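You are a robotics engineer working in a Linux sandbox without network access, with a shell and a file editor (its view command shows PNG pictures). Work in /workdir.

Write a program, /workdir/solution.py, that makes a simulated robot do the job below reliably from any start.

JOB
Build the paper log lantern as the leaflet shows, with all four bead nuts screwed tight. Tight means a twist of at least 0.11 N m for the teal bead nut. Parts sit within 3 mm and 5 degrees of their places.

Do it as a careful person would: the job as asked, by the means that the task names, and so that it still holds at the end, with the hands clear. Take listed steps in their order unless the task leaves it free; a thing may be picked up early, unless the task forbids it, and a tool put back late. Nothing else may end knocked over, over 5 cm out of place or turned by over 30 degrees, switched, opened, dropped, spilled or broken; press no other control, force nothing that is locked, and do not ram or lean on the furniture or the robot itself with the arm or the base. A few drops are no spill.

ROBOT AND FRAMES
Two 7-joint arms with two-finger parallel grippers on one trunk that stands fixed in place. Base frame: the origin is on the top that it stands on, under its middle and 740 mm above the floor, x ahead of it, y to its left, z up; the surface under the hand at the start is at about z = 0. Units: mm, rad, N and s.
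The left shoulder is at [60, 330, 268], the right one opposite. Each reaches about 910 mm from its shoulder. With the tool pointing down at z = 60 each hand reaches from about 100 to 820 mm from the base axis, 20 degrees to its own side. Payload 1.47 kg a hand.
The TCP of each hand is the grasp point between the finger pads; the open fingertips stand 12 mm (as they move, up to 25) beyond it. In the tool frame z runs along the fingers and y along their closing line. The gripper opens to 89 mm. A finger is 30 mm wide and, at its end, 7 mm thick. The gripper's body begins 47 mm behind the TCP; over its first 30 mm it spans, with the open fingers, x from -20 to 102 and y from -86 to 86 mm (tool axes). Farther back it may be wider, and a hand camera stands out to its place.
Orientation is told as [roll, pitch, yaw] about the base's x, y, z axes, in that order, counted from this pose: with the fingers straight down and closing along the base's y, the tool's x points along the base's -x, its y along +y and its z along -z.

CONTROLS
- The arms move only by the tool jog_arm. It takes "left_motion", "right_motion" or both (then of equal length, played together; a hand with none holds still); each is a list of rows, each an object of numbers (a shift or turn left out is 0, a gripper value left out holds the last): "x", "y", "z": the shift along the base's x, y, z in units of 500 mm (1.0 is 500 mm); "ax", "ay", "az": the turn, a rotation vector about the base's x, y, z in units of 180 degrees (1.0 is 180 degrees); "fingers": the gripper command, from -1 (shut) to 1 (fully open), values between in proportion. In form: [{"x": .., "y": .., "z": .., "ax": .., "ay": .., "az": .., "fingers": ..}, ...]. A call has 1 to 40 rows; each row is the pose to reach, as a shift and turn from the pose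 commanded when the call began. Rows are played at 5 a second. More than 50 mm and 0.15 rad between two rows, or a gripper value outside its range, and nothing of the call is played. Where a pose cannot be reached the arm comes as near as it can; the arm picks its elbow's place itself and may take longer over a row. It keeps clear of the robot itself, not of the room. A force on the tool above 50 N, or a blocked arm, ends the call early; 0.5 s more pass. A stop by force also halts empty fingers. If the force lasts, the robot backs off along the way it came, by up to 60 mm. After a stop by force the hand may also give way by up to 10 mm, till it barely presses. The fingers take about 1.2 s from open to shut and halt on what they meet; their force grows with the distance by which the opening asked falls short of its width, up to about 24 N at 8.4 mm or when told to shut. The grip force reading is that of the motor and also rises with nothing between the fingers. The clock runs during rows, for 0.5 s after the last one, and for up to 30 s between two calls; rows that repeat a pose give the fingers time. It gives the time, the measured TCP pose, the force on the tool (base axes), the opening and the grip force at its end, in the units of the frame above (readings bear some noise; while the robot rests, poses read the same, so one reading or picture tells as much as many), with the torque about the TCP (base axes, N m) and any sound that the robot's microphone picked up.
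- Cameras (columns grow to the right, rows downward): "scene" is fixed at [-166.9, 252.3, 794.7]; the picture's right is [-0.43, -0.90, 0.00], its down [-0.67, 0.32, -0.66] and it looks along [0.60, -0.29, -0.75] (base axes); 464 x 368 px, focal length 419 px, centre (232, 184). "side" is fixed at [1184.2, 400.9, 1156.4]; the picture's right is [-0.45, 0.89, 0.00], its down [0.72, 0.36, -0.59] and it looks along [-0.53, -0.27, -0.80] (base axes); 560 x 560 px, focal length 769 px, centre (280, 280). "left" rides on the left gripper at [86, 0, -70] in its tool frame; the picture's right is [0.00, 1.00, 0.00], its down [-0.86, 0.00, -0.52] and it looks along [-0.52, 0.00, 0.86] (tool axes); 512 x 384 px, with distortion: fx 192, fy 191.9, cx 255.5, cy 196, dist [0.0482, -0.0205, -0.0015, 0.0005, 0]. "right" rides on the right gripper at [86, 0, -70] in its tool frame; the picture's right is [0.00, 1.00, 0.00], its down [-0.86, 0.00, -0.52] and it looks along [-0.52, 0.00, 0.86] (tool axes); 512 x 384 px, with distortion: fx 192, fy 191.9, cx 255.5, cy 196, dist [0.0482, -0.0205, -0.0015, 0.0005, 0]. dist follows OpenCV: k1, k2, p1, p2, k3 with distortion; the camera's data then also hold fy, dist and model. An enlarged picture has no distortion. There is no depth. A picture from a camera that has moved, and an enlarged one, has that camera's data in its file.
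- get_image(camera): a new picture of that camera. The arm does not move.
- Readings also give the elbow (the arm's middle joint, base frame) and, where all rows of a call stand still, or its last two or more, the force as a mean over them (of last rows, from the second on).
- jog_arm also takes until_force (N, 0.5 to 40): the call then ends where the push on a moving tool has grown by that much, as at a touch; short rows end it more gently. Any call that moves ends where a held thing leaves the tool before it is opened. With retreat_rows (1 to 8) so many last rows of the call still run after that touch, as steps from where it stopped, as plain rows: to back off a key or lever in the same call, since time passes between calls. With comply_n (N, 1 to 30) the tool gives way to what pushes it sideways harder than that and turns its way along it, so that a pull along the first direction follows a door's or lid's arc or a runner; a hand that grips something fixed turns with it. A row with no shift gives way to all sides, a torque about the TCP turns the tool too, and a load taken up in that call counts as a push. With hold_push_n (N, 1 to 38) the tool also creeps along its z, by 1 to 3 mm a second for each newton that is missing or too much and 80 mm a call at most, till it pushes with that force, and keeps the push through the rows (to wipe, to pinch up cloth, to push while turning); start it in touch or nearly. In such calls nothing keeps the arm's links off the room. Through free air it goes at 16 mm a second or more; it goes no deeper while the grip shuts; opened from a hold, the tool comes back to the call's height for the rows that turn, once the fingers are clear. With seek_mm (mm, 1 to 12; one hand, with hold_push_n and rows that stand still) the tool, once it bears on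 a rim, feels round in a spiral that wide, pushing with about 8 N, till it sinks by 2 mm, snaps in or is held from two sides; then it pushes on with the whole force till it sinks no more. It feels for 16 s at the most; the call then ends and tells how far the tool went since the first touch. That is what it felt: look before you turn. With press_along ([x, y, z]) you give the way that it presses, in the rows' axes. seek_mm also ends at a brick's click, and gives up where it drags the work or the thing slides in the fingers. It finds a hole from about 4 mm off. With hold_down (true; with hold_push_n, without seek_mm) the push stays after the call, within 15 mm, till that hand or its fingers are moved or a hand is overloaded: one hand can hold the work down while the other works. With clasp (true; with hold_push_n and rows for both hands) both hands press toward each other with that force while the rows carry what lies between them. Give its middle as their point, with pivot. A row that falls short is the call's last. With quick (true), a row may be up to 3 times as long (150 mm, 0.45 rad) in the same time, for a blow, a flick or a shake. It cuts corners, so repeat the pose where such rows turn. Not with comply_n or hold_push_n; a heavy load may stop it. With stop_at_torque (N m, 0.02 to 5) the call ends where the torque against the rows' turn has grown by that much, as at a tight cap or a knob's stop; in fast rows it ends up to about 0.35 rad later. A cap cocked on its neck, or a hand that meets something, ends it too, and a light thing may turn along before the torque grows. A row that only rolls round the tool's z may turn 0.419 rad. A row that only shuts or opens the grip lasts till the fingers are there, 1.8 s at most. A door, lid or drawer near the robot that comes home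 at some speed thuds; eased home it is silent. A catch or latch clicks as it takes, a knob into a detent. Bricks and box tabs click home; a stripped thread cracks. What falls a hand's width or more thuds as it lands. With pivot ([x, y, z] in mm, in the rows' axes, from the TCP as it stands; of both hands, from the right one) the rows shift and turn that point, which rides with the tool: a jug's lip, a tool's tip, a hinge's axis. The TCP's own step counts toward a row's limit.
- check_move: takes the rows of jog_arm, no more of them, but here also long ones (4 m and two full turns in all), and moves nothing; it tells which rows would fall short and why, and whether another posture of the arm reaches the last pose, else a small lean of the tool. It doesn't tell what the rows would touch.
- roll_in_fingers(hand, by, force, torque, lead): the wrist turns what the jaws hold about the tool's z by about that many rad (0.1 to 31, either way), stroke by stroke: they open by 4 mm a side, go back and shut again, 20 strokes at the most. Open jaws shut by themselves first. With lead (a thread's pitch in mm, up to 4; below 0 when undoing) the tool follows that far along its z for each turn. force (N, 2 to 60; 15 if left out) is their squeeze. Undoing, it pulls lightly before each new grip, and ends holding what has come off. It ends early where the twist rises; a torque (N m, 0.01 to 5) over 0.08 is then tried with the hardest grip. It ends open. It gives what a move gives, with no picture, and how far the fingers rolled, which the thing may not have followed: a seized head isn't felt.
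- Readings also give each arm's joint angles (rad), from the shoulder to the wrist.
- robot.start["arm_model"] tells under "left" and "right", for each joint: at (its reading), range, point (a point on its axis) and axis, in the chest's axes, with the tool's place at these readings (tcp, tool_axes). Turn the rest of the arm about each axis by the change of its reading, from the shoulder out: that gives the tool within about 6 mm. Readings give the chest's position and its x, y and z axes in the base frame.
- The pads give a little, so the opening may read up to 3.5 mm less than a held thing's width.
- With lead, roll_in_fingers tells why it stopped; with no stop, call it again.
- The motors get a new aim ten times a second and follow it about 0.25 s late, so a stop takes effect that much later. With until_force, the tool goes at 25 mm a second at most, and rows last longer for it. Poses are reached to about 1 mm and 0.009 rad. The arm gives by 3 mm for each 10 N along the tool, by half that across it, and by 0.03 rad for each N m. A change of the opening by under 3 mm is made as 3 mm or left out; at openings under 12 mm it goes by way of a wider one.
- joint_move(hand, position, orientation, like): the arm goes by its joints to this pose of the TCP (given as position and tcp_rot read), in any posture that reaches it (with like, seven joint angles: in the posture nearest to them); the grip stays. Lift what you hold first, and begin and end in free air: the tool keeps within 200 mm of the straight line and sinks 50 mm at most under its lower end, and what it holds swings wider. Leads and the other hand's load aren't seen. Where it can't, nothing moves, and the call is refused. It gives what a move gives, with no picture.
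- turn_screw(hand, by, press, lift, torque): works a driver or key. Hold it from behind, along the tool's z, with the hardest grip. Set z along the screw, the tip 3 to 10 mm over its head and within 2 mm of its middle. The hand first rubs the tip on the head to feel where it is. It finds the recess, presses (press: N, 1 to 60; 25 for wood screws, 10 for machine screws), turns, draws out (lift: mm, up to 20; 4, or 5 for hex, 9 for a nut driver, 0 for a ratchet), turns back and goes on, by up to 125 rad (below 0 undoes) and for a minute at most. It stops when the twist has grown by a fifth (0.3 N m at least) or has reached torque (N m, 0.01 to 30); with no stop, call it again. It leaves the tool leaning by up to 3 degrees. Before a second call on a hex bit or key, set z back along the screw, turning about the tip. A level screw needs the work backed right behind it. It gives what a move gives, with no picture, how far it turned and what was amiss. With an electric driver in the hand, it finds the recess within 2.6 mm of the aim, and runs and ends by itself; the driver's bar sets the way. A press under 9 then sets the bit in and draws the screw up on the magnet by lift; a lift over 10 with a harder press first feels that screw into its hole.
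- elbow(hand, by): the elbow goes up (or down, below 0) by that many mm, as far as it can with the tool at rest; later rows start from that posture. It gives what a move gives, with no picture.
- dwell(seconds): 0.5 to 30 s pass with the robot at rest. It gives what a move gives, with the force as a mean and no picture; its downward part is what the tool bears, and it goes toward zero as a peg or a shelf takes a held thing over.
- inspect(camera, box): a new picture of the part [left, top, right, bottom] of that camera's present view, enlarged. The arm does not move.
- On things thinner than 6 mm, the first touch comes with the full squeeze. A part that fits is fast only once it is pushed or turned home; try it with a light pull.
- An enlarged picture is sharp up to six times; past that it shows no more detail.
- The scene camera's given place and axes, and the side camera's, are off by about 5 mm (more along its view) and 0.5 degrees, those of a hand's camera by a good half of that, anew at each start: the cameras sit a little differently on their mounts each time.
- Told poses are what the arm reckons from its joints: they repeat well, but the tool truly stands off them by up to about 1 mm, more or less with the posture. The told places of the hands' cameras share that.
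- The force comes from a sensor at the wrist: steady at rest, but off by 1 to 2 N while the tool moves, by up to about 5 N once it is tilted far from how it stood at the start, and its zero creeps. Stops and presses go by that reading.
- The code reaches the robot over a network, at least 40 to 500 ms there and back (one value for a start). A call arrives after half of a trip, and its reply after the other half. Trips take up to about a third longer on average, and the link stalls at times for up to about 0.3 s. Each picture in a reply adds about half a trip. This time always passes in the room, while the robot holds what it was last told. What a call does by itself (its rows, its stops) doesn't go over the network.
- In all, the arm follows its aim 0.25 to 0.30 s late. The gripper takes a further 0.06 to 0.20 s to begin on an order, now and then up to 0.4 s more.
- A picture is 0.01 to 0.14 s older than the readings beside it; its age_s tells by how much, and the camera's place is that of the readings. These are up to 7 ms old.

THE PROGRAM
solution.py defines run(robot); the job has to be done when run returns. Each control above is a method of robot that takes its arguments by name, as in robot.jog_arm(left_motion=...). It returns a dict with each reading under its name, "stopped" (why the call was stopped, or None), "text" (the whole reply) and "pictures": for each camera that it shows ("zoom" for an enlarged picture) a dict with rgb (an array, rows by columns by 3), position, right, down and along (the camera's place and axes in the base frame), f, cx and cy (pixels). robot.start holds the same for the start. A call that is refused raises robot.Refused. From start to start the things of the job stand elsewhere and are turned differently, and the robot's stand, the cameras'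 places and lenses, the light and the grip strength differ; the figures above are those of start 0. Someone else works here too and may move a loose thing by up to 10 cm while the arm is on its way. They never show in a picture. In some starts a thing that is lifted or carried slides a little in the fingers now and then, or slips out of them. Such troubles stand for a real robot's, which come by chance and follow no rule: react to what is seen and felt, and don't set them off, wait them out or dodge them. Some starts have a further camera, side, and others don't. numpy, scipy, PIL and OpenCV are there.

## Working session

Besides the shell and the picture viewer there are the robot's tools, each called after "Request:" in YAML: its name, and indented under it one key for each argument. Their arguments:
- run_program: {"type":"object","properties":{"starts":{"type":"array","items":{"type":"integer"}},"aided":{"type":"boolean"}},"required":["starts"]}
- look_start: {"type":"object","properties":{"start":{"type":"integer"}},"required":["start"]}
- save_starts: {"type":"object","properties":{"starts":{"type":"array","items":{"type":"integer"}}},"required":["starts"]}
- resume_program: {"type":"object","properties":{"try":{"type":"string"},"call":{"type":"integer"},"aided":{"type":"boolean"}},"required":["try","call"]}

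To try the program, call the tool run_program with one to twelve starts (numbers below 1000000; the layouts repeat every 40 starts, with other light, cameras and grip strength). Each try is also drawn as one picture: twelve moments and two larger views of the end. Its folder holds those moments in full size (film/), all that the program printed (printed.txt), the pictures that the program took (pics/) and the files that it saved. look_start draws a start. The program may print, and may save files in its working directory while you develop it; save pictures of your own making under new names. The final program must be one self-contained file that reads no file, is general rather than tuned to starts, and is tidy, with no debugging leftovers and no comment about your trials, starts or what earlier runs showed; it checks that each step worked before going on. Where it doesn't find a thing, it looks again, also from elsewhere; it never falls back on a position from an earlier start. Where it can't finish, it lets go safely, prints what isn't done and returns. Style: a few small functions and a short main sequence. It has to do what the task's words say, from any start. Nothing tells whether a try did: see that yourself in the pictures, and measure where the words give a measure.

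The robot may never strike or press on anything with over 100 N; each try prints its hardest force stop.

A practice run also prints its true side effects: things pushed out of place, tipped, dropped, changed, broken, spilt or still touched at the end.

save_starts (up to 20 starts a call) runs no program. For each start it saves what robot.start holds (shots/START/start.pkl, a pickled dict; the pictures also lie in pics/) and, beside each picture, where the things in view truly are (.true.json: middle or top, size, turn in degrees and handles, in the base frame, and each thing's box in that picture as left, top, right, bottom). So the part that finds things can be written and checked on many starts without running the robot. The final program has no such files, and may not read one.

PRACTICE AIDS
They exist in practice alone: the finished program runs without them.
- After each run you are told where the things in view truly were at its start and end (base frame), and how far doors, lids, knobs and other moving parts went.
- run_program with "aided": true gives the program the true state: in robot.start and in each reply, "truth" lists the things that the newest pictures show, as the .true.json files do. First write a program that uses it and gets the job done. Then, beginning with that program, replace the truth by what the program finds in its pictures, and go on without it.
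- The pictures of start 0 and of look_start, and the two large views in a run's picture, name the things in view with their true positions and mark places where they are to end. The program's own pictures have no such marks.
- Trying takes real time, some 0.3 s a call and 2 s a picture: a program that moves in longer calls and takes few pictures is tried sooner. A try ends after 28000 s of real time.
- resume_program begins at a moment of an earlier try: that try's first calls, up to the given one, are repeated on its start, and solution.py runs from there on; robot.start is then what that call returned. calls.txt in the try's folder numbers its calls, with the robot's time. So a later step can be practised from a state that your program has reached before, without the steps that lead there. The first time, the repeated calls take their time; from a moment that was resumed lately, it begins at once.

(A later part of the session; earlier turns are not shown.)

```bash
cd /workdir; cat > tr.sh <<'E'
#!/bin/bash
# compact view of a trace without the motion lines
grep -v "^  \[" runs/$1/trace.txt | sed 's/ moved \[/ d[/; s/share=//; s/ locate / L /; s/ held / H /' | cut -c1-150
E
chmod +x tr.sh; ./tr.sh 021_start12 | grep -E "CONFIRM|grain|seat|twists|TROUBLE|calib" | tr '\n' ';' | sed 's/  */ /g'; echo; ./tr.sh 021_start12 | grep turned | tr '\n' ';' | sed 's/turned//g; s/False//g; s/\(\.[0-9]\)[0-9]*/\1/g; s/  */ /g'; echo; ./tr.sh 021_start3 | grep -E "CONFIRM|grain|seat|twists|TROUBLE|calib|FETCH" | tr '\n' ';' | sed 's/  */ /g'; grep -B12 -m1 "TROUBLE there is no clear" runs/021_start3/trace.txt | cut -c1-200; ls runs/021_start0/pics | grep png | head -40 | tr '\n' ' '
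```

```text
calibration left base 0.8009259259259259 [3.84 1.46 0.7 ] [0.03 0.16 0. ];calibration right base 0.8910776361529548 [ 2.62 2.07 -3.93] [ 0.28 -0.02 -0.12]; seat light 0.31; grain 0.3128552984859463; CONFIRM light 0.61 1.0; seat shade 0.24; CONFIRM shade 0.97 0.5; seat gold -0.78; CONFIRM gold 0.67 0.2; seat gold -0.38; CONFIRM gold 0.59 0.6; seat brown -0.81; CONFIRM brown 0.77 0.5; seat brown 0.09; CONFIRM brown 0.68 1.2; seat gold 0.3; CONFIRM gold 0.66 0.5; seat gold -1.01; CONFIRM gold 0.65 0.8; seat brown -0.69; CONFIRM brown 0.74 1.2; seat brown -0.64; CONFIRM brown 0.8 1.3; seat frame 17.2; seat frame 0.37; CONFIRM frame 0.84 0.1; seat nut -0.14; twists [0.0, 0.06, 0.14, 0.2, 0.19]; CONFIRM nut 0.0 0.0; seat nut 0.15; twists [0.0, 0.12, 0.13, 0.15, 0.19, 0.25]; CONFIRM nut 0.0 0.0; seat nut 4.1; seat nut 3.48; seat nut 4.6; seat nut 2.99; seat nut 3.86; seat nut 3.45;TROUBLE the bead nut does not go in; seat nut -0.1; twists [0.0, 0.05, 0.08, 0.13, 0.23, 0.3]; CONFIRM nut 0.0 0.0; seat nut 0.01; twists [0.0, 0.07, 0.13, 0.17, 0.23]; CONFIRM nut 0.0 0.0;
 5.4 ; 9.6 ; 13.9 ; 18.1 ; 22.4 ; 26.6 ; 30.9 ; 35.1 ; 35.4 True; 5.3 ; 9.4 ; 13.6 ; 17.7 ; 21.8 ; 26.0 ; 30.1 ; 34.2 ; 34.8 True; 5.4 ; 9.7 ; 14.1 ; 18.4 ; 22.7 ; 27.0 ; 31.3 ; 35.7 ; 35.8 True; 5.3 ; 9.5 ; 13.7 ; 17.9 ; 22.0 ; 26.2 ; 30.4 ; 34.5 ; 35.3 True;
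calibration left base 0.8564814814814815 [ 0.48 -1.58 -3.87] [-0.12 0.17 0.09];calibration right base 0.8634259259259259 [ 1.23 -1.96 -1.6 ] [ 0.14 -0.05 -0.06];FETCH light right [322. 4.] 1;TROUBLE the tea light is gone from its place;FETCH light left [326. 8.] 1; seat light 2.98; seat light 2.38; seat light 3.8; seat light 3.69; seat light 5.04; seat light -0.01; grain 2.1252718559248427; CONFIRM light 0.61 0.2;FETCH shade left [224. -79.] 1; seat shade 0.91; CONFIRM shade 0.98 0.4;FETCH gold left [606. 32.] 1; seat gold -0.93; CONFIRM gold 0.58 0.4;FETCH gold left [714. 215.] 1; seat gold -0.3; CONFIRM gold 0.61 1.2;FETCH brown left [ 194. -187.] 1; seat brown 22.17; seat brown 24.25; seat brown 23.54; seat brown 24.84; seat brown 25.05; seat brown -0.49; CONFIRM brown 0.74 0.4;FETCH brown left [506. 180.] 1; seat brown 15.54; seat brown 16.8; seat brown 24.17; seat brown 18.73; seat brown 0.18; CONFIRM brown 0.65 0.1;FETCH gold right [ 634. -112.] 1; seat gold -0.63; CONFIRM gold 0.65 0.9;FETCH gold right [771. 74.] 7;FETCH gold right [-32. 176.] 1;TROUBLE there is no clear way for the arm;FETCH gold right [-32. 176.] 1;TROUBLE there is no clear way for the arm;FETCH gold right [-32. 176.] 1;TROUBLE there is no clear way for the arm;FETCH gold right [-32. 176.] 1;TROUBLE there is no clear way for the arm;FETCH gold right [-32. 176.] 1;TROUBLE there is no clear way for the arm;FETCH gold right [-32. 176.] 1;TROUBLE there is no clear way for the arm;  #77 locate gold share=0.98 at [770.6  73.7   0. ] yaw=33.4 moved [-0.49 -0.02  0.  ] [-0.  -0.   3.4]
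  [493.2] r jog_arm 2 rows to [ 12.1   2.8 -27.4] f=None  ->  p=[720.2, 40.8, 67.6] r=[-0.002, 0.424, -2.559] F=[0.3, 0.0, 0.6] M=[-0.01, 0.07, 0.0] w=28.9/0.0 
  [496.7] r jog_arm 11 rows to [ 13.6   9.  -36.5] f=None {'until_force': 5} ->  p=[734.0, 49.2, 31.0] r=[-0.002, 0.424, -2.561] F=[0.2, -0.2, 0.3] M=[0.02, 0.05, 0.02] w=28.9/0.1 
  [498.3] r jog_arm 2 rows to [0. 0. 0.] f=None  ->  p=[734.6, 49.5, 31.0] r=[-0.002, 0.424, -2.561] F=[0.3, -0.1, 0.6] M=[-0.01, 0.09, 0.01] w=18.1/26.1 
  [501.1] r jog_arm 11 rows to [-51.  -33.7 137. ] f=None  ->  p=[683.2, 16.2, 168.0] r=[0.0, 0.417, -2.559] F=[0.7, -0.1, 0.3] M=[-0.01, 0.14, 0.02] w=18.1/25.8 
  [503.8] r joint_move   ->  p=[57.3, 123.1, 167.9] r=[-0.003, 0.423, -0.527] F=[0.8, 0.1, 0.7] M=[-0.03, 0.04, 0.02] w=18.1/26.8 
  [505.3] r jog_arm 5 rows to [ -44.1   25.5 -114.1] f=None  ->  p=[14.1, 149.2, 54.0] r=[0.0, 0.42, -0.525] F=[0.2, 0.1, 0.3] M=[-0.02, -0.01, 0.01] w=18.1/26.1 
  [508.1] r jog_arm 11 rows to [ -8.8   5.1 -22.8] f=None {'until_force': 3} ->  p=[5.5, 153.8, 31.3] r=[0.0, 0.422, -0.525] F=[-0.2, -0.3, 0.6] M=[0.02, -0.08, -0.02] w=18.1/25.9 
  [509.3] r jog_arm 2 rows to [0. 0. 0.] f=None  ->  p=[5.5, 153.8, 31.3] r=[0.0, 0.42, -0.525] F=[0.1, -0.1, 0.6] M=[0.01, -0.03, 0.0] w=28.3/0.1 
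  [512.1] r jog_arm 11 rows to [ 53.  -30.6 137. ] f=None  ->  p=[58.9, 123.0, 168.4] r=[0.002, 0.42, -0.525] F=[0.4, 0.1, 0.7] M=[-0.03, 0.01, 0.01] w=28.3/0.2 
FETCH gold right [-32. 176.] 1
  [513.1] r jog_arm 2 rows to [0. 0. 0.] f=None  ->  p=[58.6, 123.2, 168.1] r=[0.0, 0.42, -0.525] F=[0.3, -0.1, 0.6] M=[0.0, 0.01, 0.0] w=28.3/0.0 
TROUBLE there is no clear way for the arm
000_left.png 000_right.png 000_scene.png 000_side.png 007_scene.png 008_right.png 009_left.png 010_side.png 015_left.png 019_right.png 022_left.png 025_right.png 028_left.png 032_left.png 035_right.png 038_left.png 041_right.png 045_right.png 050_scene.png 051_right.png 052_left.png 054_side.png 058_left.png 062_right.png 065_left.png 067_right.png 070_left.png 074_left.png 076_right.png 079_left.png 081_right.png 085_right.png 091_zoom.png 093_zoom.png 096_zoom.png 103_zoom.png 105_zoom.png 107_zoom.png 111_scene.png 112_right.png 
```

```bash
cd /workdir; grep -B60 -m1 "TROUBLE the bead" runs/021_start12/trace.txt | sed 's/jog_arm //; s/f=None //; s/; the commanded.*got//; s/stopped in row/STOP/; s/(right hand): the force on the tool changed by as much as was asked//; s/(left hand): the force on the tool changed by as much as was asked//' | cut -c1-190 | head -34
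```

```text
  [921.3] r 3 rows to [0. 0. 0.]  ->  p=[475.1, 156.7, 113.9] r=[0.0, 0.0, -0.358] F=[-1.2, -2.6, 3.7] M=[0.02, 0.02, 0.19] w=24.0/25.8 
  [922.8] r 3 rows to [0. 0. 0.]  ->  p=[475.1, 156.6, 113.9] r=[-0.004, -0.001, -0.479] F=[-0.8, -3.5, 3.8] M=[0.06, 0.01, 0.25] w=24.0/25.8 
   twists [0.0, 0.12, 0.13, 0.15, 0.19, 0.25]
  [924.9] r 2 rows to [0. 0. 0.]  ->  p=[475.1, 156.6, 113.9] r=[-0.004, -0.002, -0.48] F=[-0.2, -0.4, 0.3] M=[0.06, -0.03, -0.01] w=33.6/0.1 
  [927.5] r 9 rows to [ 0.   0.  83.6]  ->  p=[474.1, 157.0, 195.2] r=[-0.001, -0.001, -0.489] F=[-0.3, -0.6, 0.0] M=[0.08, -0.05, -0.01] w=33.6/0.0 
  #85 locate base share=0.76 at [407.6 152.4  -0. ] yaw=139.7 moved [ 0.36 -0.44 -0.  ] [-0.  -0.  -0.3]
  #86 locate nut share=0.00 at [473.8 157.9  84. ] yaw=139.7 moved [-0.  0.  0.] [ 0.  0. -0.]
   CONFIRM nut 0.0 0.0
FETCH nut right [ 407. -220.] 1
  [930.1] r 2 rows to [0. 0. 0.]  ->  p=[473.9, 157.0, 194.8] r=[-0.001, -0.001, -0.489] F=[-0.3, -0.5, 0.3] M=[0.08, -0.04, -0.02] w=33.6/0.1 
  [932.8] r joint_move   ->  p=[407.1, -220.5, 177.6] r=[0.0, -0.002, -1.043] F=[-0.1, -0.3, -0.2] M=[0.04, -0.02, -0.02] w=33.6/0.0 
  [935.4] r 4 rows to [ -0.  -0. -80.]  ->  p=[406.8, -219.9, 97.5] r=[-0.004, -0.002, -1.042] F=[-0.4, -0.9, 0.0] M=[0.13, -0.04, 0.0] w=33.6/0.0 
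  #87 locate nut share=0.88 at [ 409.3 -219.8   -0. ] yaw=0.0 moved [ 2.28  0.19 -0.  ] [-0. -0.  0.]
  [937.4] r 2 rows to [  2.3   0.2 -30. ]  ->  p=[409.0, -220.3, 67.3] r=[-0.002, -0.002, -1.042] F=[-0.2, -0.6, 0.2] M=[0.1, -0.03, -0.01] w=33.6/0.0 
  [940.5] r 11 rows to [  0.   0. -40.] {'until_force': 5} ->  p=[408.8, -220.4, 27.7] r=[-0.002, -0.002, -1.042] F=[-0.3, -0.7, 0.1] M=[0.1, -0.04, 0.0] w=33.6/0.0 
  [942.4] r 2 rows to [0. 0. 0.]  ->  p=[409.1, -220.2, 27.8] r=[0.0, -0.002, -1.047] F=[-0.3, -0.6, 0.2] M=[0.1, -0.04, -0.01] w=24.8/22.0 
  [945.4] r 11 rows to [ -0.   0. 150.]  ->  p=[409.0, -219.6, 177.4] r=[0.0, -0.002, -1.047] F=[-0.1, -0.6, 0.0] M=[0.1, -0.01, -0.01] w=24.8/21.8 
  [947.3] r joint_move   ->  p=[412.0, 86.7, 157.1] r=[0.004, -0.002, -1.073] F=[-0.6, -0.7, -0.2] M=[0.1, -0.08, -0.02] w=24.8/22.1 
  #88 locate base share=0.63 at [408.1 151.5  -0. ] yaw=139.7 moved [-1.02  0.3  -0.  ] [-0. -0. -0.]
  #89 held nut share=0.94 at [414.8  86.2 129.5] yaw=118.5 moved [-1.71 -2.16  0.23] [-0.   0.5  0. ]
  [949.8] r 2 rows to [ -2.3  -0.4 -27.2]  ->  p=[410.7, 85.6, 130.1] r=[0.004, -0.002, -1.073] F=[-0.3, -0.5, 0.2] M=[0.07, -0.05, -0.01] w=24.8/21.7 
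  [950.9] r 1 rows to [ 0.  0. -4.]  ->  p=[410.9, 85.6, 126.0] r=[0.004, -0.002, -1.073] F=[-0.3, -0.7, 0.2] M=[0.11, -0.05, 0.0] w=24.8/22.4 
  [953.1] r 8 rows to [ 0.   0.  -9.5] {'until_force': 3} -> STOP 7  p=[411.3, 85.4, 121.7] r=[0.009, -0.002, -1.073] F=[0.8, -0.4, 0.5] M=[0.04, -0.05, 0.01] w=24.8/21.7 
   seat nut 4.1
  [954.7] r 4 rows to [ 0.   0.  30.9]  ->  p=[409.9, 85.6, 152.9] r=[0.007, -0.002, -1.073] F=[0.0, -0.3, 0.1] M=[0.05, -0.01, -0.02] w=24.8/22.1 
  #90 locate base share=0.70 at [408.  152.1  -0. ] yaw=139.7 moved [ 0.48 -0.35 -0.  ] [ 0. -0. -0.]
  #91 held nut share=0.88 at [411.7  85.9 124.9] yaw=118.5 moved [ 1.14  0.62 -0.4 ] [-0.2  0.6  0. ]
  [956.8] r 1 rows to [  0.3   0.2 -21.6]  ->  p=[410.4, 86.4, 131.5] r=[0.004, -0.002, -1.074] F=[0.0, -0.8, 0.0] M=[0.11, 0.0, 0.0] w=24.8/22.5 
  [957.9] r 1 rows to [ 0.  0. -4.]  ->  p=[410.4, 86.3, 127.1] r=[0.002, -0.003, -1.074] F=[-0.2, -0.6, 0.1] M=[0.09, -0.03, -0.02] w=24.8/22.4 
  [960.3] r 8 rows to [ 0.   0.  -9.5] {'until_force': 3} -> STOP 8  p=[411.6, 86.2, 121.5] r=[0.002, -0.003, -1.074] F=[0.8, -0.7, 0.6] M=[0.06, -0.05, 0.0] w=24.8/21.6 
   seat nut 3.48
  [961.9] r 4 rows to [ 0.   0.  31.5]  ->  p=[410.9, 86.4, 153.6] r=[0.002, -0.002, -1.074] F=[-0.2, -0.5, 0.0] M=[0.09, -0.03, -0.01] w=24.8/22.5 
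  #92 locate base share=0.68 at [408.  151.9  -0. ] yaw=139.7 moved [-0.18  0.17 -0.  ] [ 0. -0.  0.]
  #93 held nut share=0.90 at [412.2  86.5 125.6] yaw=118.5 moved [0.12 0.36 0.01] [-0.3  0.6  0. ]
```

```bash
cd /workdir && ls && wc -l src/*.py && cat src/10_geom.py src/20_shapes.py src/30_fit.py
```

```text
__pycache__
build.sh
cal1.py
cal2.py
colstat.py
dbg.py
dettest.py
dettest2.py
exp1.py
exp2.py
exp_head.py
exp_nut.py
exp_res.py
fitsheet.py
kin0.py
leaf.pkl
leafview.py
pics
plantest.py
plantest2.py
plantest3.py
plantest4.py
plantest5.py
runs
shapefit.py
shapefit2.py
shots
solution.py
src
start0
state12.pkl
t1.py
tools.py
tr.sh
trace.py
   51 src/10_geom.py
   70 src/20_shapes.py
  142 src/30_fit.py
  102 src/35_spot.py
   69 src/40_chain.py
   95 src/45_body.py
  111 src/50_arm.py
  158 src/60_plan.py
  193 src/70_look.py
  321 src/80_work.py
 1312 total
import cv2
import numpy as np
from scipy.optimize import least_squares
from scipy.spatial.transform import Rotation

# ---------------------------------------------------------------- poses (4 x 4, mm and rad)

DOWN = np.diag([-1.0, 1.0, -1.0, 1.0])      # the tool with its fingers straight down


def pose(position=(0, 0, 0), turn=(0, 0, 0)):
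    T = np.eye(4)
    T[:3, :3], T[:3, 3] = Rotation.from_rotvec(turn).as_matrix(), position
    return T


def flat(x, y, z=0.0, yaw=0.0):
    return pose((x, y, z), (0, 0, yaw))


def shifted(T, x=0.0, y=0.0, z=0.0):
    return pose((x, y, z)) @ T


def apply(T, points):
    return points @ np.swapaxes(T[..., :3, :3], -1, -2) + T[..., None, :3, 3]


def yaw_of(T):
    return np.arctan2(T[1, 0], T[0, 0])


def tilt_of(T):
    return np.arccos(min(1.0, abs(T[2, 2])))


def difference(A, B):
    """The shift and the turn, in base axes, that lead from pose A to pose B."""
    return B[:3, 3] - A[:3, 3], Rotation.from_matrix(B[:3, :3] @ A[:3, :3].T).as_rotvec()


def apart(A, B):
    return np.linalg.norm(A[:2, 3] - B[:2, 3])


def outside(a, b):
    """The signed distance from a corner, given the signed distances from its two sides."""
    return np.hypot(np.maximum(a, 0), np.maximum(b, 0)) + np.minimum(np.maximum(a, b), 0)


inv = np.linalg.inv


# ---------------------------------------------------------------- shapes, as convex point clouds

def ring(radius, z, x=0.0, y=0.0, n=24):
    a = np.arange(n) * 2 * np.pi / n
    return np.stack([x + radius * np.cos(a), y + radius * np.sin(a), np.full(n, float(z))], 1)


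def lathe(profile, x=0.0, y=0.0, n=24):
    return np.vstack([ring(radius, z, x, y, n) for radius, z in profile])


def block(xs, ys, zs):
    return np.array([[x, y, z] for x in xs for y in ys for z in zs], float)


def bar(radius, xs, ys, zs):
    """A bar along x with rounded edges, whose middles run through ys and zs."""
    return (block(xs, ys, zs)[:, None] + ring(radius, 0, n=20)[:, [2, 0, 1]]).reshape(-1, 3)


PITCH = 47.0        # from the middle to a rod or a hole
PLATE = 14.0        # thickness of the base
ROD_TOP = 95.0
LOG = 16.0          # height of a log
FRAME = 6.0         # thickness of the top frame
CORNERS = [(PITCH, PITCH), (-PITCH, -PITCH), (-PITCH, PITCH), (PITCH, -PITCH)]
LOG_BODY = np.vstack([bar(6.1, (-62.8, 62.8), (-2.6, 2.6), (6.1, 9.9)), bar(4.9, (-64, 64), (-2.6, 2.6), (6.1, 9.9))])
HANDLE = [bar(5.6, (-26, 26), [0], [52])] + [lathe([(5.6, FRAME), (5.6, 42)], x, n=12) for x in (-38, 38)]
RODS = [lathe([(2.6, PLATE), (2.6, ROD_TOP - 1.5), (1.8, ROD_TOP)], x, y, 16) for x, y in CORNERS]

SOLIDS = {
    "base": [np.vstack([block((-66, 66), (-66, 66), (0, PLATE - 1)), block((-65, 65), (-65, 65), [PLATE])])] + RODS,
    "frame": [block((-64, 64), (-64, 64), (0, FRAME))] + HANDLE,
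    "shade": [lathe([(27, 0), (27, 59)], n=48)],
    "gold": [LOG_BODY],
    "brown": [LOG_BODY],
    "light": [lathe([(19, 0), (19, 15.7)]), lathe([(2.2, 16), (4.6, 22.7), (0.5, 35)], n=12)],
    "nut": [lathe([(12.6, 0), (12.6, 13), (11.7, 15), (9.9, 18), (6.5, 20.5), (2, 22)])],
}
HOLES = [ring(3.5, LOG - 1, x) for x in (-PITCH, PITCH)]
MARKS = {
    "base": [ring(23.6, PLATE + 3)],
    "frame": [ring(3.7, FRAME, x, y) for x, y in CORNERS] + [ring(22, FRAME)],
    "shade": [ring(23.9, 59, n=48)],
    "gold": HOLES,
    "brown": HOLES,
    "light": [],
    "nut": [],
}


def tip_depth(opening):
    """How far the fingertips stand beyond the TCP."""
    return np.sqrt(55.0 ** 2 - (opening / 2 - 8.5) ** 2) - 30.0


def finger_boxes(opening):
    """Pad, backing, knuckle and link of both fingers, as x, y and z spans in the tool frame."""
    y, tip = opening / 2, tip_depth(opening)
    one = [((-16, 16), (y, y + 7), (tip - 39, tip)),
           ((-8, 8), (y, y + 14), (tip - 45, tip - 8)),
           ((-14, 14), (y + 2, y + 19), (tip - 72, tip - 39)),
           ((-8, 8), (y + 15, y + 36), (tip - 80, tip - 48)),
           ((-8, 8), (y + 25, y + 48), (tip - 100, tip - 58))]
    return one + [(xs, (-ys[1], -ys[0]), zs) for xs, ys, zs in one]


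PALM = ((-21, 30), (-52, 52), (-75, -47))


# ---------------------------------------------------------------- pictures and edge fitting

class View:
    """A picture with its camera. mount corrects the told place of the camera, in the camera's own frame."""

    def __init__(self, picture, mount=np.eye(4)):
        self.rgb = picture["rgb"]
        self.focal = np.array([picture["f"], picture.get("fy", picture["f"])])
        self.centre = np.array([picture["cx"], picture["cy"]])
        self.dist = picture.get("dist")
        self.told = np.eye(4)
        self.told[:3] = np.stack([picture[k] for k in ("right", "down", "along", "position")], 1)
        self.mount = mount
        self.hiding = []        # convex clouds that stand in front of everything
        self.others = []        # convex clouds that hide what is lower than they are

    @property
    def camera(self):
        return self.told @ self.mount

    def project(self, points, camera=None):
        camera = self.camera if camera is None else camera
        local = (points - camera[:3, 3]) @ camera[:3, :3]
        xy = local[..., :2] / np.maximum(local[..., 2:], 1.0)
        if self.dist is not None:
            k1, k2, p1, p2, k3 = self.dist
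            x, y, r2 = xy[..., 0], xy[..., 1], np.minimum((xy ** 2).sum(-1), 3.2)
            gain = 1 + r2 * (k1 + r2 * (k2 + r2 * k3))
            xy = np.stack([x * gain + p2 * r2, y * gain + p1 * r2], -1) + \
                2 * xy * np.clip(p1 * y + p2 * x, -0.02, 0.02)[..., None]
        return np.clip(xy * self.focal + self.centre, -9000, 9000)

    def contains(self, uv, border=1):
        return ((uv > border) & (uv < np.array(self.rgb.shape[1::-1]) - 1 - border)).all(-1)

    def sample(self, image, uv):
        return cv2.remap(image, uv.astype(np.float32), None, cv2.INTER_LINEAR)

    def cover(self, clouds, grow=2):
        """A picture of the greatest height of the clouds that cover each pixel."""
        heights = np.full(self.rgb.shape[:2], -99, np.float32)
        for cloud in sorted(clouds, key=lambda c: c[:, 2].max()):
            hull = cv2.convexHull(self.project(cloud).round().astype(np.int32))
            cv2.fillConvexPoly(heights, hull, float(cloud[:, 2].max()))
        return cv2.dilate(heights, np.ones((2 * grow + 1,) * 2))


def outline(view, cloud, T, count):
    """Points of a convex cloud (own frame) along its outline in the view, with the outward normals there."""
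    uv = view.project(apply(T, cloud))
    loop = cv2.convexHull(uv.astype(np.float32), returnPoints=False).ravel()
    loop = np.r_[loop, loop[0]]
    steps = np.diff(uv[loop], axis=0)
    along = np.r_[0, np.cumsum(np.linalg.norm(np.diff(cloud[loop], axis=0), axis=1))]
    at = (np.arange(count) + 0.5) * along[-1] / count
    points = np.stack([np.interp(at, along, cloud[loop, k]) for k in range(3)], 1)
    normals = steps[np.searchsorted(along, at) - 1][:, ::-1] * (1, -1)
    return points, normals / (np.linalg.norm(normals, axis=1, keepdims=True) + 1e-9)


def edge_profiles(view, pieces, T, reach):
    """For the visible outline points: the strength of a colour edge at each distance (mm) across the outline."""
    points, normals = map(np.vstack, zip(*[outline(view, piece, T, 48) for piece in pieces]))
    world = apply(T, points[None])[0]
    uv = view.project(world)
    seen = view.contains(uv, 4)
    u, v = np.where(seen[:, None], uv, 0).round().astype(int).T
    seen &= view.cover(view.hiding, 3)[v, u] < -90
    seen &= view.cover(view.others)[v, u] < world[:, 2] + 3
    points, normals, world, uv = points[seen], normals[seen], world[seen], uv[seen]
    scale = view.focal[0] / ((world - view.camera[:3, 3]) @ view.camera[:3, 2])
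    offsets = np.arange(-reach - 0.4, reach + 0.5, 0.2)
    if not len(points):
        return points, normals, uv, scale, np.zeros((0, len(offsets) - 4))
    colour = 1.6 * np.log(cv2.GaussianBlur(view.rgb.astype(np.float32), (0, 0), 0.8) + 120)
    colour = 2.5 * colour - 1.5 * colour.mean(2, keepdims=True)
    strip = view.sample(colour, uv[:, None] + (scale[:, None] * offsets)[..., None] * normals[:, None])
    strength = np.linalg.norm(strip[:, 4:] + strip[:, 3:-1] - strip[:, 1:-3] - strip[:, :-4], axis=2)
    return points, normals, uv, scale, strength * np.maximum(1, 5 / scale)[:, None]


def search_edges(view, pieces, T, reach, turn):
    """The level shift and turn of the pose that puts most of the outline on edges."""
    points, normals, uv, scale, strength = edge_profiles(view, pieces, T, 2 * reach)
    if len(points) < 10:
        return T
    strength = cv2.blur(strength / (strength + 0.3), (3, 1))
    units = [shifted(T, x=1), shifted(T, y=1), T @ flat(0, 0, 0, 0.01)]
    slopes = np.stack([((view.project(apply(U, points)) - uv) * normals).sum(1) / scale for U in units])
    line = np.linspace(-reach, reach, int(3 * reach) | 1)
    grid = block(line, line, np.linspace(-turn, turn, int(turn * 200) | 1) * 100 * (turn > 0))
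    index = np.clip(((grid @ slopes + 2 * reach) / 0.2).round().astype(int), 0, strength.shape[1] - 1)
    x, y, yaw = grid[strength[np.arange(len(points)), index].sum(1).argmax()]
    return shifted(T, x, y) @ flat(0, 0, 0, yaw / 100)


def match_edges(view, pieces, T, reach):
    """The clearest edge near each outline point, and the share of points that have one."""
    points, normals, uv, scale, strength = edge_profiles(view, pieces, T, reach)
    offsets = np.arange(strength.shape[1]) * 0.2 - reach
    peaks = (strength[:, 1:-1] >= strength[:, :-2]) & (strength[:, 1:-1] >= strength[:, 2:])
    best = (peaks * (strength * np.exp(-0.5 * (offsets / reach) ** 2))[:, 1:-1]).argmax(1) + 1
    before, peak, after = (strength[np.arange(len(best)), best + k] for k in (-1, 0, 1))
    good = (peak > 0.12) & (peak >= before) & (peak >= after)
    found = offsets[best] + 0.1 * (after - before) / (2 * peak - before - after + 1e-6)
    uv = uv + (found * scale)[:, None] * normals
    return points[good], normals[good] / scale[good, None], uv[good], len(points)


def fit(views, pieces, starts, spread, mount_spread=(), windows=(2.5, 1.5, 1.2)):
    """Fit the pose of a shape to the edges in the views, and the camera's mount too if it has a spread.
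    starts tells where each view shows the shape; spread, how far it may be from there along and about its axes.
    Gives the pose and the share of the outline that lies on edges."""
    spread, first, first_mount = np.r_[spread, mount_spread], starts[0], views[0].mount
    x = np.zeros(len(spread))

    def unpack(x):
        step = np.r_[x * spread, np.zeros(6)]
        return first @ pose(step[:3], step[3:6]), first_mount @ pose(step[6:9], step[9:12])

    def misses(x):
        T, mount = unpack(x)
        return np.concatenate([((view.project(apply(T, points), view.told @ mount) - uv) * normals).sum(1)
                               for view, (points, normals, uv, _) in zip(views, matches)])

    for window in windows:
        matches = [match_edges(view, pieces, start, window) for view, start in zip(views, starts)]
        for _ in range(3):
            weights = 1 / np.hypot(window / 5, misses(x)) / 2
            x = least_squares(lambda x: np.r_[misses(x) * weights, x], x, method="lm", max_nfev=60).x
        T, mount = unpack(x)
        starts = [T] * len(views)
        for view in views:
            view.mount = mount
    return T, (np.abs(misses(x)) < 0.5).sum() / max(20, sum(match[3] for match in matches))


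LYING = (5, 5, 0.01, 1e-4, 1e-4, 0.1)       # spread of a part that lies flat on something
ROUND = (5, 5, 0.01, 1e-4, 1e-4, 1e-4)
MOUNT = (3, 3, 3, 0.008, 0.008, 0.008)
```

```bash
cd /workdir && cat src/35_spot.py src/40_chain.py src/45_body.py
```

```text
# ---------------------------------------------------------------- spotting things by colour and size

COLOURS = {     # log of red over green, of green over blue, and of the brightness, all against the table
    "table": (0, 0, -0.1), "black": (0, 0, -1.6), "light": (0.01, 0.03, 0.42), "base": (0.26, 0.22, -0.2),
    "brown": (0.3, 0.38, -0.2), "frame": (0.15, 0.28, 0.2), "gold": (0.21, 0.8, 0.15), "shade": (0.7, -0.07, -0.5),
    "inside": (0.5, 0, -1.4), "nut": (-0.55, -0.01, -0.1)}
FOOTPRINTS = {  # two heights at which to look, half length, half width, rounding, number of turns to try
    "base": ((3, 12), 66, 66, 0, 12), "frame": ((1, 5), 64, 64, 0, 24), "shade": ((3, 57), 27, 27, 27, 1),
    "gold": ((6, 10), 64, 9, 0, 24), "brown": ((6, 10), 64, 9, 0, 24), "light": ((2, 14), 19, 19, 19, 1),
    "nut": ((3, 14), 13, 13, 13, 1), "lantern": ((0, 14), 66, 66, 0, 12)}
ALIKE = {"base": ("base", "brown"), "brown": ("base", "brown"), "frame": ("frame", "gold"),
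         "shade": ("shade", "inside"), "lantern": tuple(COLOURS)[1:]}
LEAN = 0.477    # of the leaflet
PANELS = {42: (-153, -30, 125), 122: (-153, -51, 51, 153), 210: (-153, -51, 51, 153)}    # its pictures, row by row


class Chart:
    """A square of the table, on which views are laid out as if seen from above."""

    def __init__(self, middle, half, step):
        self.step, line = step, np.arange(-half, half + 1, step)
        self.xy = np.stack(np.meshgrid(middle[0] + line, middle[1] + line), -1)

    def holds(self, points):
        return ((points[:, :2] > self.xy[0, 0] + 15) & (points[:, :2] < self.xy[-1, -1] - 15)).all()

    def colours(self, view, z):
        """The colour of each cell against the table's, and whether the view shows the cell."""
        points = np.dstack([self.xy, np.full(self.xy.shape[:2], z)])
        uv = view.project(points)
        seen = view.contains(uv) & (view.sample(view.cover(view.hiding), uv) <= -99)
        seen &= (points - view.camera[:3, 3]) @ view.camera[:3, 2] > 20
        logs = np.log(view.sample(view.rgb, uv).astype(np.float32) + 8)
        colour = np.dstack([logs[..., 0] - logs[..., 1], logs[..., 1] - logs[..., 2], logs.max(2)])
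        plain = seen & (np.abs(colour[..., :2]).max(2) < 0.14) & (colour[..., 2] > 4.1)
        if plain.sum() < 50:
            return colour, seen & False
        colour -= np.median(colour[plain], 0)
        weight, size = (plain & (np.abs(colour[..., 2]) < 0.3)).astype(np.float32), (int(130 / self.step),) * 2
        colour[..., 2] -= cv2.blur(colour[..., 2] * weight, size) / (cv2.blur(weight, size) + 0.05)
        return colour, seen

    def matches(self, view, z, names):
        """The cells whose nearest colour is one of the named, and the cells that the view shows."""
        colour, seen = self.colours(view, z)
        misses = (colour[:, :, None] - np.float32(list(COLOURS.values()))) ** 2 @ np.float32((1, 1, 0.2))
        return seen & np.isin(misses.argmin(2), [list(COLOURS).index(name) for name in names]), seen

    def stencil(self, half, yaw):
        """The coordinates, in a frame turned by yaw, of the cells round a cell."""
        line = np.arange(-(half // self.step), half // self.step + 1) * self.step
        x, y = np.meshgrid(line, line)
        return x * np.cos(yaw) + y * np.sin(yaw), y * np.cos(yaw) - x * np.sin(yaw)


def average(image, mask):
    return cv2.filter2D(image.astype(np.float32), -1, mask / np.float32(mask.sum()), borderType=cv2.BORDER_CONSTANT)


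def spot(view, kind, chart, least=0.6):
    """The places, with their scores, where a view shows the colour and size of a kind of part."""
    heights, length, width, rounding, turns = FOOTPRINTS[kind]
    (low, seen), (high, seen_high) = (chart.matches(view, z, ALIKE.get(kind, [kind])) for z in heights)
    mine, hidden = low & high, ~(seen & seen_high)
    handle = chart.matches(view, 53, ["gold"])[0] if kind == "frame" else None
    yaws, scores = np.arange(turns) * np.pi / 24, []
    for yaw in yaws:
        x, y = chart.stencil(np.hypot(length, width) + 20, yaw)
        out = outside(np.abs(x) - length + rounding, np.abs(y) - width + rounding) - rounding
        score = average(mine, out < -1.5) - average(mine + 0.4 * hidden, (out > 3) & (out < 13))
        if kind == "frame":
            score += 0.1 * average(handle, (np.abs(x) < 32) & (np.abs(y) < 6))
        scores.append(cv2.GaussianBlur(score, (0, 0), 2 / chart.step))
    scores = np.array(scores)
    best, found = scores.max(0), []
    while best.max() > least and len(found) < 8:
        cell = np.unravel_index(best.argmax(), best.shape)
        found.append((flat(*chart.xy[cell], 0, yaws[scores[:, cell[0], cell[1]].argmax()]), best[cell]))
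        local = np.abs((chart.xy - chart.xy[cell]) @ found[-1][0][:2, :2])
        best[(local[..., 0] < length + width) & (local[..., 1] < 2 * width + 6)] = 0
    return found


def spot_leaflet(views, chart):
    """The pose of the middle of the leaflet's lower edge (y to the back) that best fits its rows of pictures."""
    yaws = np.arange(72) * np.pi / 36
    scores = np.zeros((len(yaws),) + chart.xy.shape[:2])
    for row, columns in PANELS.items():
        ink, paper = 0, 0
        for view in views:
            colour, seen = chart.colours(view, row * np.cos(LEAN))
            warmth = colour[..., 0] + colour[..., 1]
            ink = ink + seen * np.clip((warmth - 0.08) / 0.08, -1, 1)
            paper = paper - 1.0 * (seen & (warmth > 0.08))
        for k, yaw in enumerate(yaws):
            x, y = chart.stencil(250, yaw)
            off, on_row = np.abs(x[..., None] - columns).min(2), np.abs(y - row * np.sin(LEAN)) < 7
            scores[k] += average(ink, on_row & (off < 22)) + 2 * average(paper, on_row & (off > 38) & (np.abs(x) < 225))
    k, row, column = np.unravel_index(scores.argmax(), scores.shape)
    return flat(*chart.xy[row, column], 0, yaws[k]), scores.max()


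# ---------------------------------------------------------------- the arm's kinematics

class Chain:
    """Forward and inverse kinematics of one arm, for many postures at a time."""

    def __init__(self, model, chest):
        self.limits = np.array(model["range"])
        self.points, self.axes = np.array(model["point"]) + chest, np.array(model["axis"])
        self.axes /= np.linalg.norm(self.axes, axis=1, keepdims=True)
        tool = np.eye(4)
        tool[:3] = np.c_[Rotation.from_matrix(np.transpose(model["tool_axes"])).as_matrix(), model["tcp"] + chest]
        upright = self.links(-np.array([model["at"]]))[0]
        self.points = apply(upright, self.points[:, None])[:, 0]
        self.axes = np.einsum("jab,jb->ja", upright[:, :3, :3], self.axes)
        self.home = upright[6] @ tool
        self.shoulder = self.points[0]
        self.signs = np.sign(self.axes.sum(1))

    def links(self, q):
        """How each link is displaced from the upright arm: N x 7 poses."""
        turns = Rotation.from_rotvec((q[..., None] * self.axes).reshape(-1, 3)).as_matrix().reshape(-1, 7, 3, 3)
        T = np.tile(np.eye(4), (len(q), 7, 1, 1))
        T[..., :3, :3], T[..., :3, 3] = turns, self.points - (turns @ self.points[..., None])[..., 0]
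        for j in range(1, 7):
            T[:, j] = T[:, j - 1] @ T[:, j]
        return T

    def tool(self, q):
        return self.links(q)[:, 6] @ self.home

    def solve(self, goals, q, rounds=25):
        """The postures nearest to q that reach the goals, and which of them do."""
        for _ in range(rounds):
            links = self.links(q)
            tool = links[:, 6] @ self.home
            turn = Rotation.from_matrix(goals[:, :3, :3] @ tool[:, :3, :3].transpose(0, 2, 1)).as_rotvec()
            error = np.c_[(goals[:, :3, 3] - tool[:, :3, 3]) / 300, turn]
            axes = np.einsum("njab,jb->nja", links[..., :3, :3], self.axes)
            arms = (tool[:, None, :3, 3] - apply(links, self.points[:, None])[:, :, 0]) / 300
            J = np.concatenate([np.cross(axes, arms), axes], 2)
            step = (J @ np.linalg.solve(J.transpose(0, 2, 1) @ J + 2e-3 * np.eye(6), error[..., None]))[..., 0]
            q = q + step / np.maximum(1, np.abs(step).max(1, keepdims=True) / 0.4)
        return q, np.linalg.norm(error, axis=1) < 2e-3

    def postures(self, goals, swing):
        """Elbow-up postures for the goals, with the elbow swung sideways by swing, and which of them exist."""
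        wrist = goals[:, :3, 3] - 247 * goals[:, :3, 2] - self.shoulder
        heading, reach = np.arctan2(wrist[:, 1], wrist[:, 0]), np.hypot(wrist[:, 0], wrist[:, 1]) - 76
        span = np.clip(np.hypot(reach, wrist[:, 2]), 140, 635)
        upper = np.arctan2(reach, wrist[:, 2]) - np.arccos((span ** 2 - 34600) / (595 * span)) - 0.18
        bend = 3.54 - np.arccos((211900 - span ** 2) / 209100)
        lean = np.arctan2(goals[:, 0, 2] * np.cos(heading) + goals[:, 1, 2] * np.sin(heading), -goals[:, 2, 2])
        spin = np.arctan2(goals[:, 1, 0], goals[:, 0, 0]) - heading
        q = np.stack([heading + swing, upper, -swing + 0 * upper, bend, 0 * upper,
                      np.pi - upper - bend - lean, -spin], 1) * self.signs
        q, found = self.solve(goals, q)
        q[:, ::2] = (q[:, ::2] + np.pi) % (2 * np.pi) - np.pi
        return q, found & (self.room(q) > 0.08)

    def raised(self, first, last, reach):
        """The posture with these first and last joints that holds the tool high and upright, reach from the shoulder."""
        q = self.postures((flat(self.shoulder[0] + reach, self.shoulder[1], 420) @ DOWN)[None], 0.0)[0][0]
        return np.r_[first, q[1:6], last]

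    def room(self, q):
        """How far the joints are from their ends, the stretched elbow counting as one."""
        return np.minimum(np.minimum(q - self.limits[:, 0], self.limits[:, 1] - q).min(1), q[:, 3] - 0.6)


# ---------------------------------------------------------------- keeping clear: the robot as balls, things as boxes

ARM_BALLS = np.array([      # link, middle (upright right arm, from its shoulder) and radius
    (0, 0, -10, 0, 54), (1, 0, 35, 0, 52), (1, 0, 70, 0, 52), (1, 0, 85, 60, 42), (1, 0, 60, 120, 47),
    (1, 0, 10, 160, 52), (1, 0, 0, 200, 48), (2, 10, 0, 240, 50), (2, 52, 20, 293, 50), (3, 52, -50, 293, 50),
    (3, 20, -65, 340, 44), (3, -25, -20, 385, 48), (3, -25, 0, 420, 46), (4, -25, 0, 470, 46),
    (4, -25, -35, 515, 36), (4, -25, -70, 560, 30), (4, -25, -85, 600, 28), (4, -25, -62, 635, 44),
    (5, -25, 10, 635, 46), (5, -60, 10, 650, 46), (5, -101, 0, 650, 44), (5, -101, 0, 690, 44)], float)
HAND_BALLS = np.array(      # middle (tool frame) and radius
    [(5, y, z, 29) for y in (-28, 0, 28) for z in (-72, -105)] +
    [(0, -15, -140, 42), (0, 15, -140, 42), (0, 0, -170, 42), (-42, 0, -90, 20), (-42, 0, -112, 20),
     (94, 0, -84, 26), (68, 0, -103, 18), (44, 0, -118, 18)], float)


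def fill(spans, radius):
    """Balls that fill a box."""
    lines = [np.linspace(low + radius, high - radius, max(1, round((high - low) / radius / 1.8)))
             for low, high in spans]
    middles = block(*lines)
    return np.c_[middles, np.full(len(middles), radius * 1.1)]


def hand_balls(opening):
    fingers = [fill(spans, min(high - low for low, high in spans) / 2) for spans in finger_boxes(opening)]
    return np.vstack(fingers + [HAND_BALLS])


def carried(T, balls):
    middles = apply(T, balls[:, :3])
    return np.concatenate([middles, np.broadcast_to(balls[:, 3:], middles.shape[:-1] + (1,))], -1)


def arm_balls(chain, q):
    upright = ARM_BALLS[:, 1:4] * (1, -np.sign(chain.shoulder[1]), 1) + chain.shoulder
    middles = apply(chain.links(q)[:, ARM_BALLS[:, 0].astype(int)], upright[:, None])[:, :, 0]
    return np.concatenate([middles, np.broadcast_to(ARM_BALLS[:, 4:], middles.shape[:-1] + (1,))], -1)


def post(start, end, radius):
    """A row of balls."""
    middles = np.linspace(start, end, int(np.linalg.norm(np.subtract(end, start)) / radius) + 2)
    return np.c_[middles, np.full(len(middles), radius)]


def box(T, spans, rounding=0.0):
    """An obstacle: the inverse pose of its middle, its half sizes, the radius of its upright edges, its top."""
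    return inv(T @ pose(np.mean(spans, 1))), np.ptp(spans, axis=1) / 2, rounding, apply(T, block(*spans))[:, 2].max()


def drum(T, radius, low, high):
    return box(T, ((-radius, radius), (-radius, radius), (low, high)), radius)


def bulk(kind, T):
    """The obstacles that a part makes."""
    if kind == "base":
        return [box(T, ((-66, 66), (-66, 66), (0, PLATE)))] + [drum(T @ flat(*xy), 3, 0, ROD_TOP) for xy in CORNERS]
    if kind == "frame":
        return [box(T, ((-64, 64), (-64, 64), (0, FRAME))), box(T, ((-44, 44), (-6, 6), (0, 58)), 6)]
    if kind in ("gold", "brown"):
        return [box(T, ((-64, 64), (-9, 9), (0, LOG)))]
    return [drum(T, piece[:, 0].max(), 0, piece[:, 2].max()) for piece in SOLIDS[kind]]


def room_bulk(leaflet):
    """The leaflet, the table, the walls and what stands in the back corners."""
    return [box(leaflet @ pose(turn=(-LEAN, 0, 0)), ((-230, 230), (-12, 60), (0, 322))),
            box(leaflet, ((-230, 230), (120, 220), (0, 288))),
            box(leaflet, ((-2000, 2000), (-2000, 2000), (-200, -10))),
            box(leaflet, ((-2000, 2000), (190, 2000), (0, 2000))),
            box(leaflet, ((-2000, -780), (-2000, 2000), (0, 2000))),
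            box(leaflet, ((-650, -440), (60, 220), (0, 200))), box(leaflet, ((460, 650), (70, 220), (0, 100)))]


MAST = [drum(flat(-5, 0), 50, 0, 90), box(flat(0, 0), ((-107, 72), (-27, 27), (88, 108)), 25),
        drum(pose((-8, 0, 100), (0, -0.25, 0)), 20, 0, 900)]
MAST_BALLS = np.vstack([post((-5, 0, 20), (-5, 0, 60), 52), post((-80, 0, 98), (50, 0, 98), 28),
                        post((-8, 0, 100), (-160, 0, 700), 22)])


def clearance(balls, boxes):
    """The least gap, up to 50 mm, between a set of balls and the boxes, for each set."""
    least, bottoms = np.full(balls.shape[:-1], 50.0), balls[..., 2] - balls[..., 3]
    for into, half, rounding, top in boxes:
        low = bottoms < top + 25
        x, y, z = (np.abs(apply(into, balls[low][:, :3])) - half + (rounding, rounding, 0)).T
        least[low] = np.minimum(least[low], outside(outside(x, y) - rounding, z) - balls[low][:, 3])
    return least.min(-1)


def ball_clearance(balls, others):
    between = np.linalg.norm(balls[..., None, :3] - others[:, :3], axis=-1)
    return (between - balls[..., 3:] - others[:, 3]).min((-1, -2))
```

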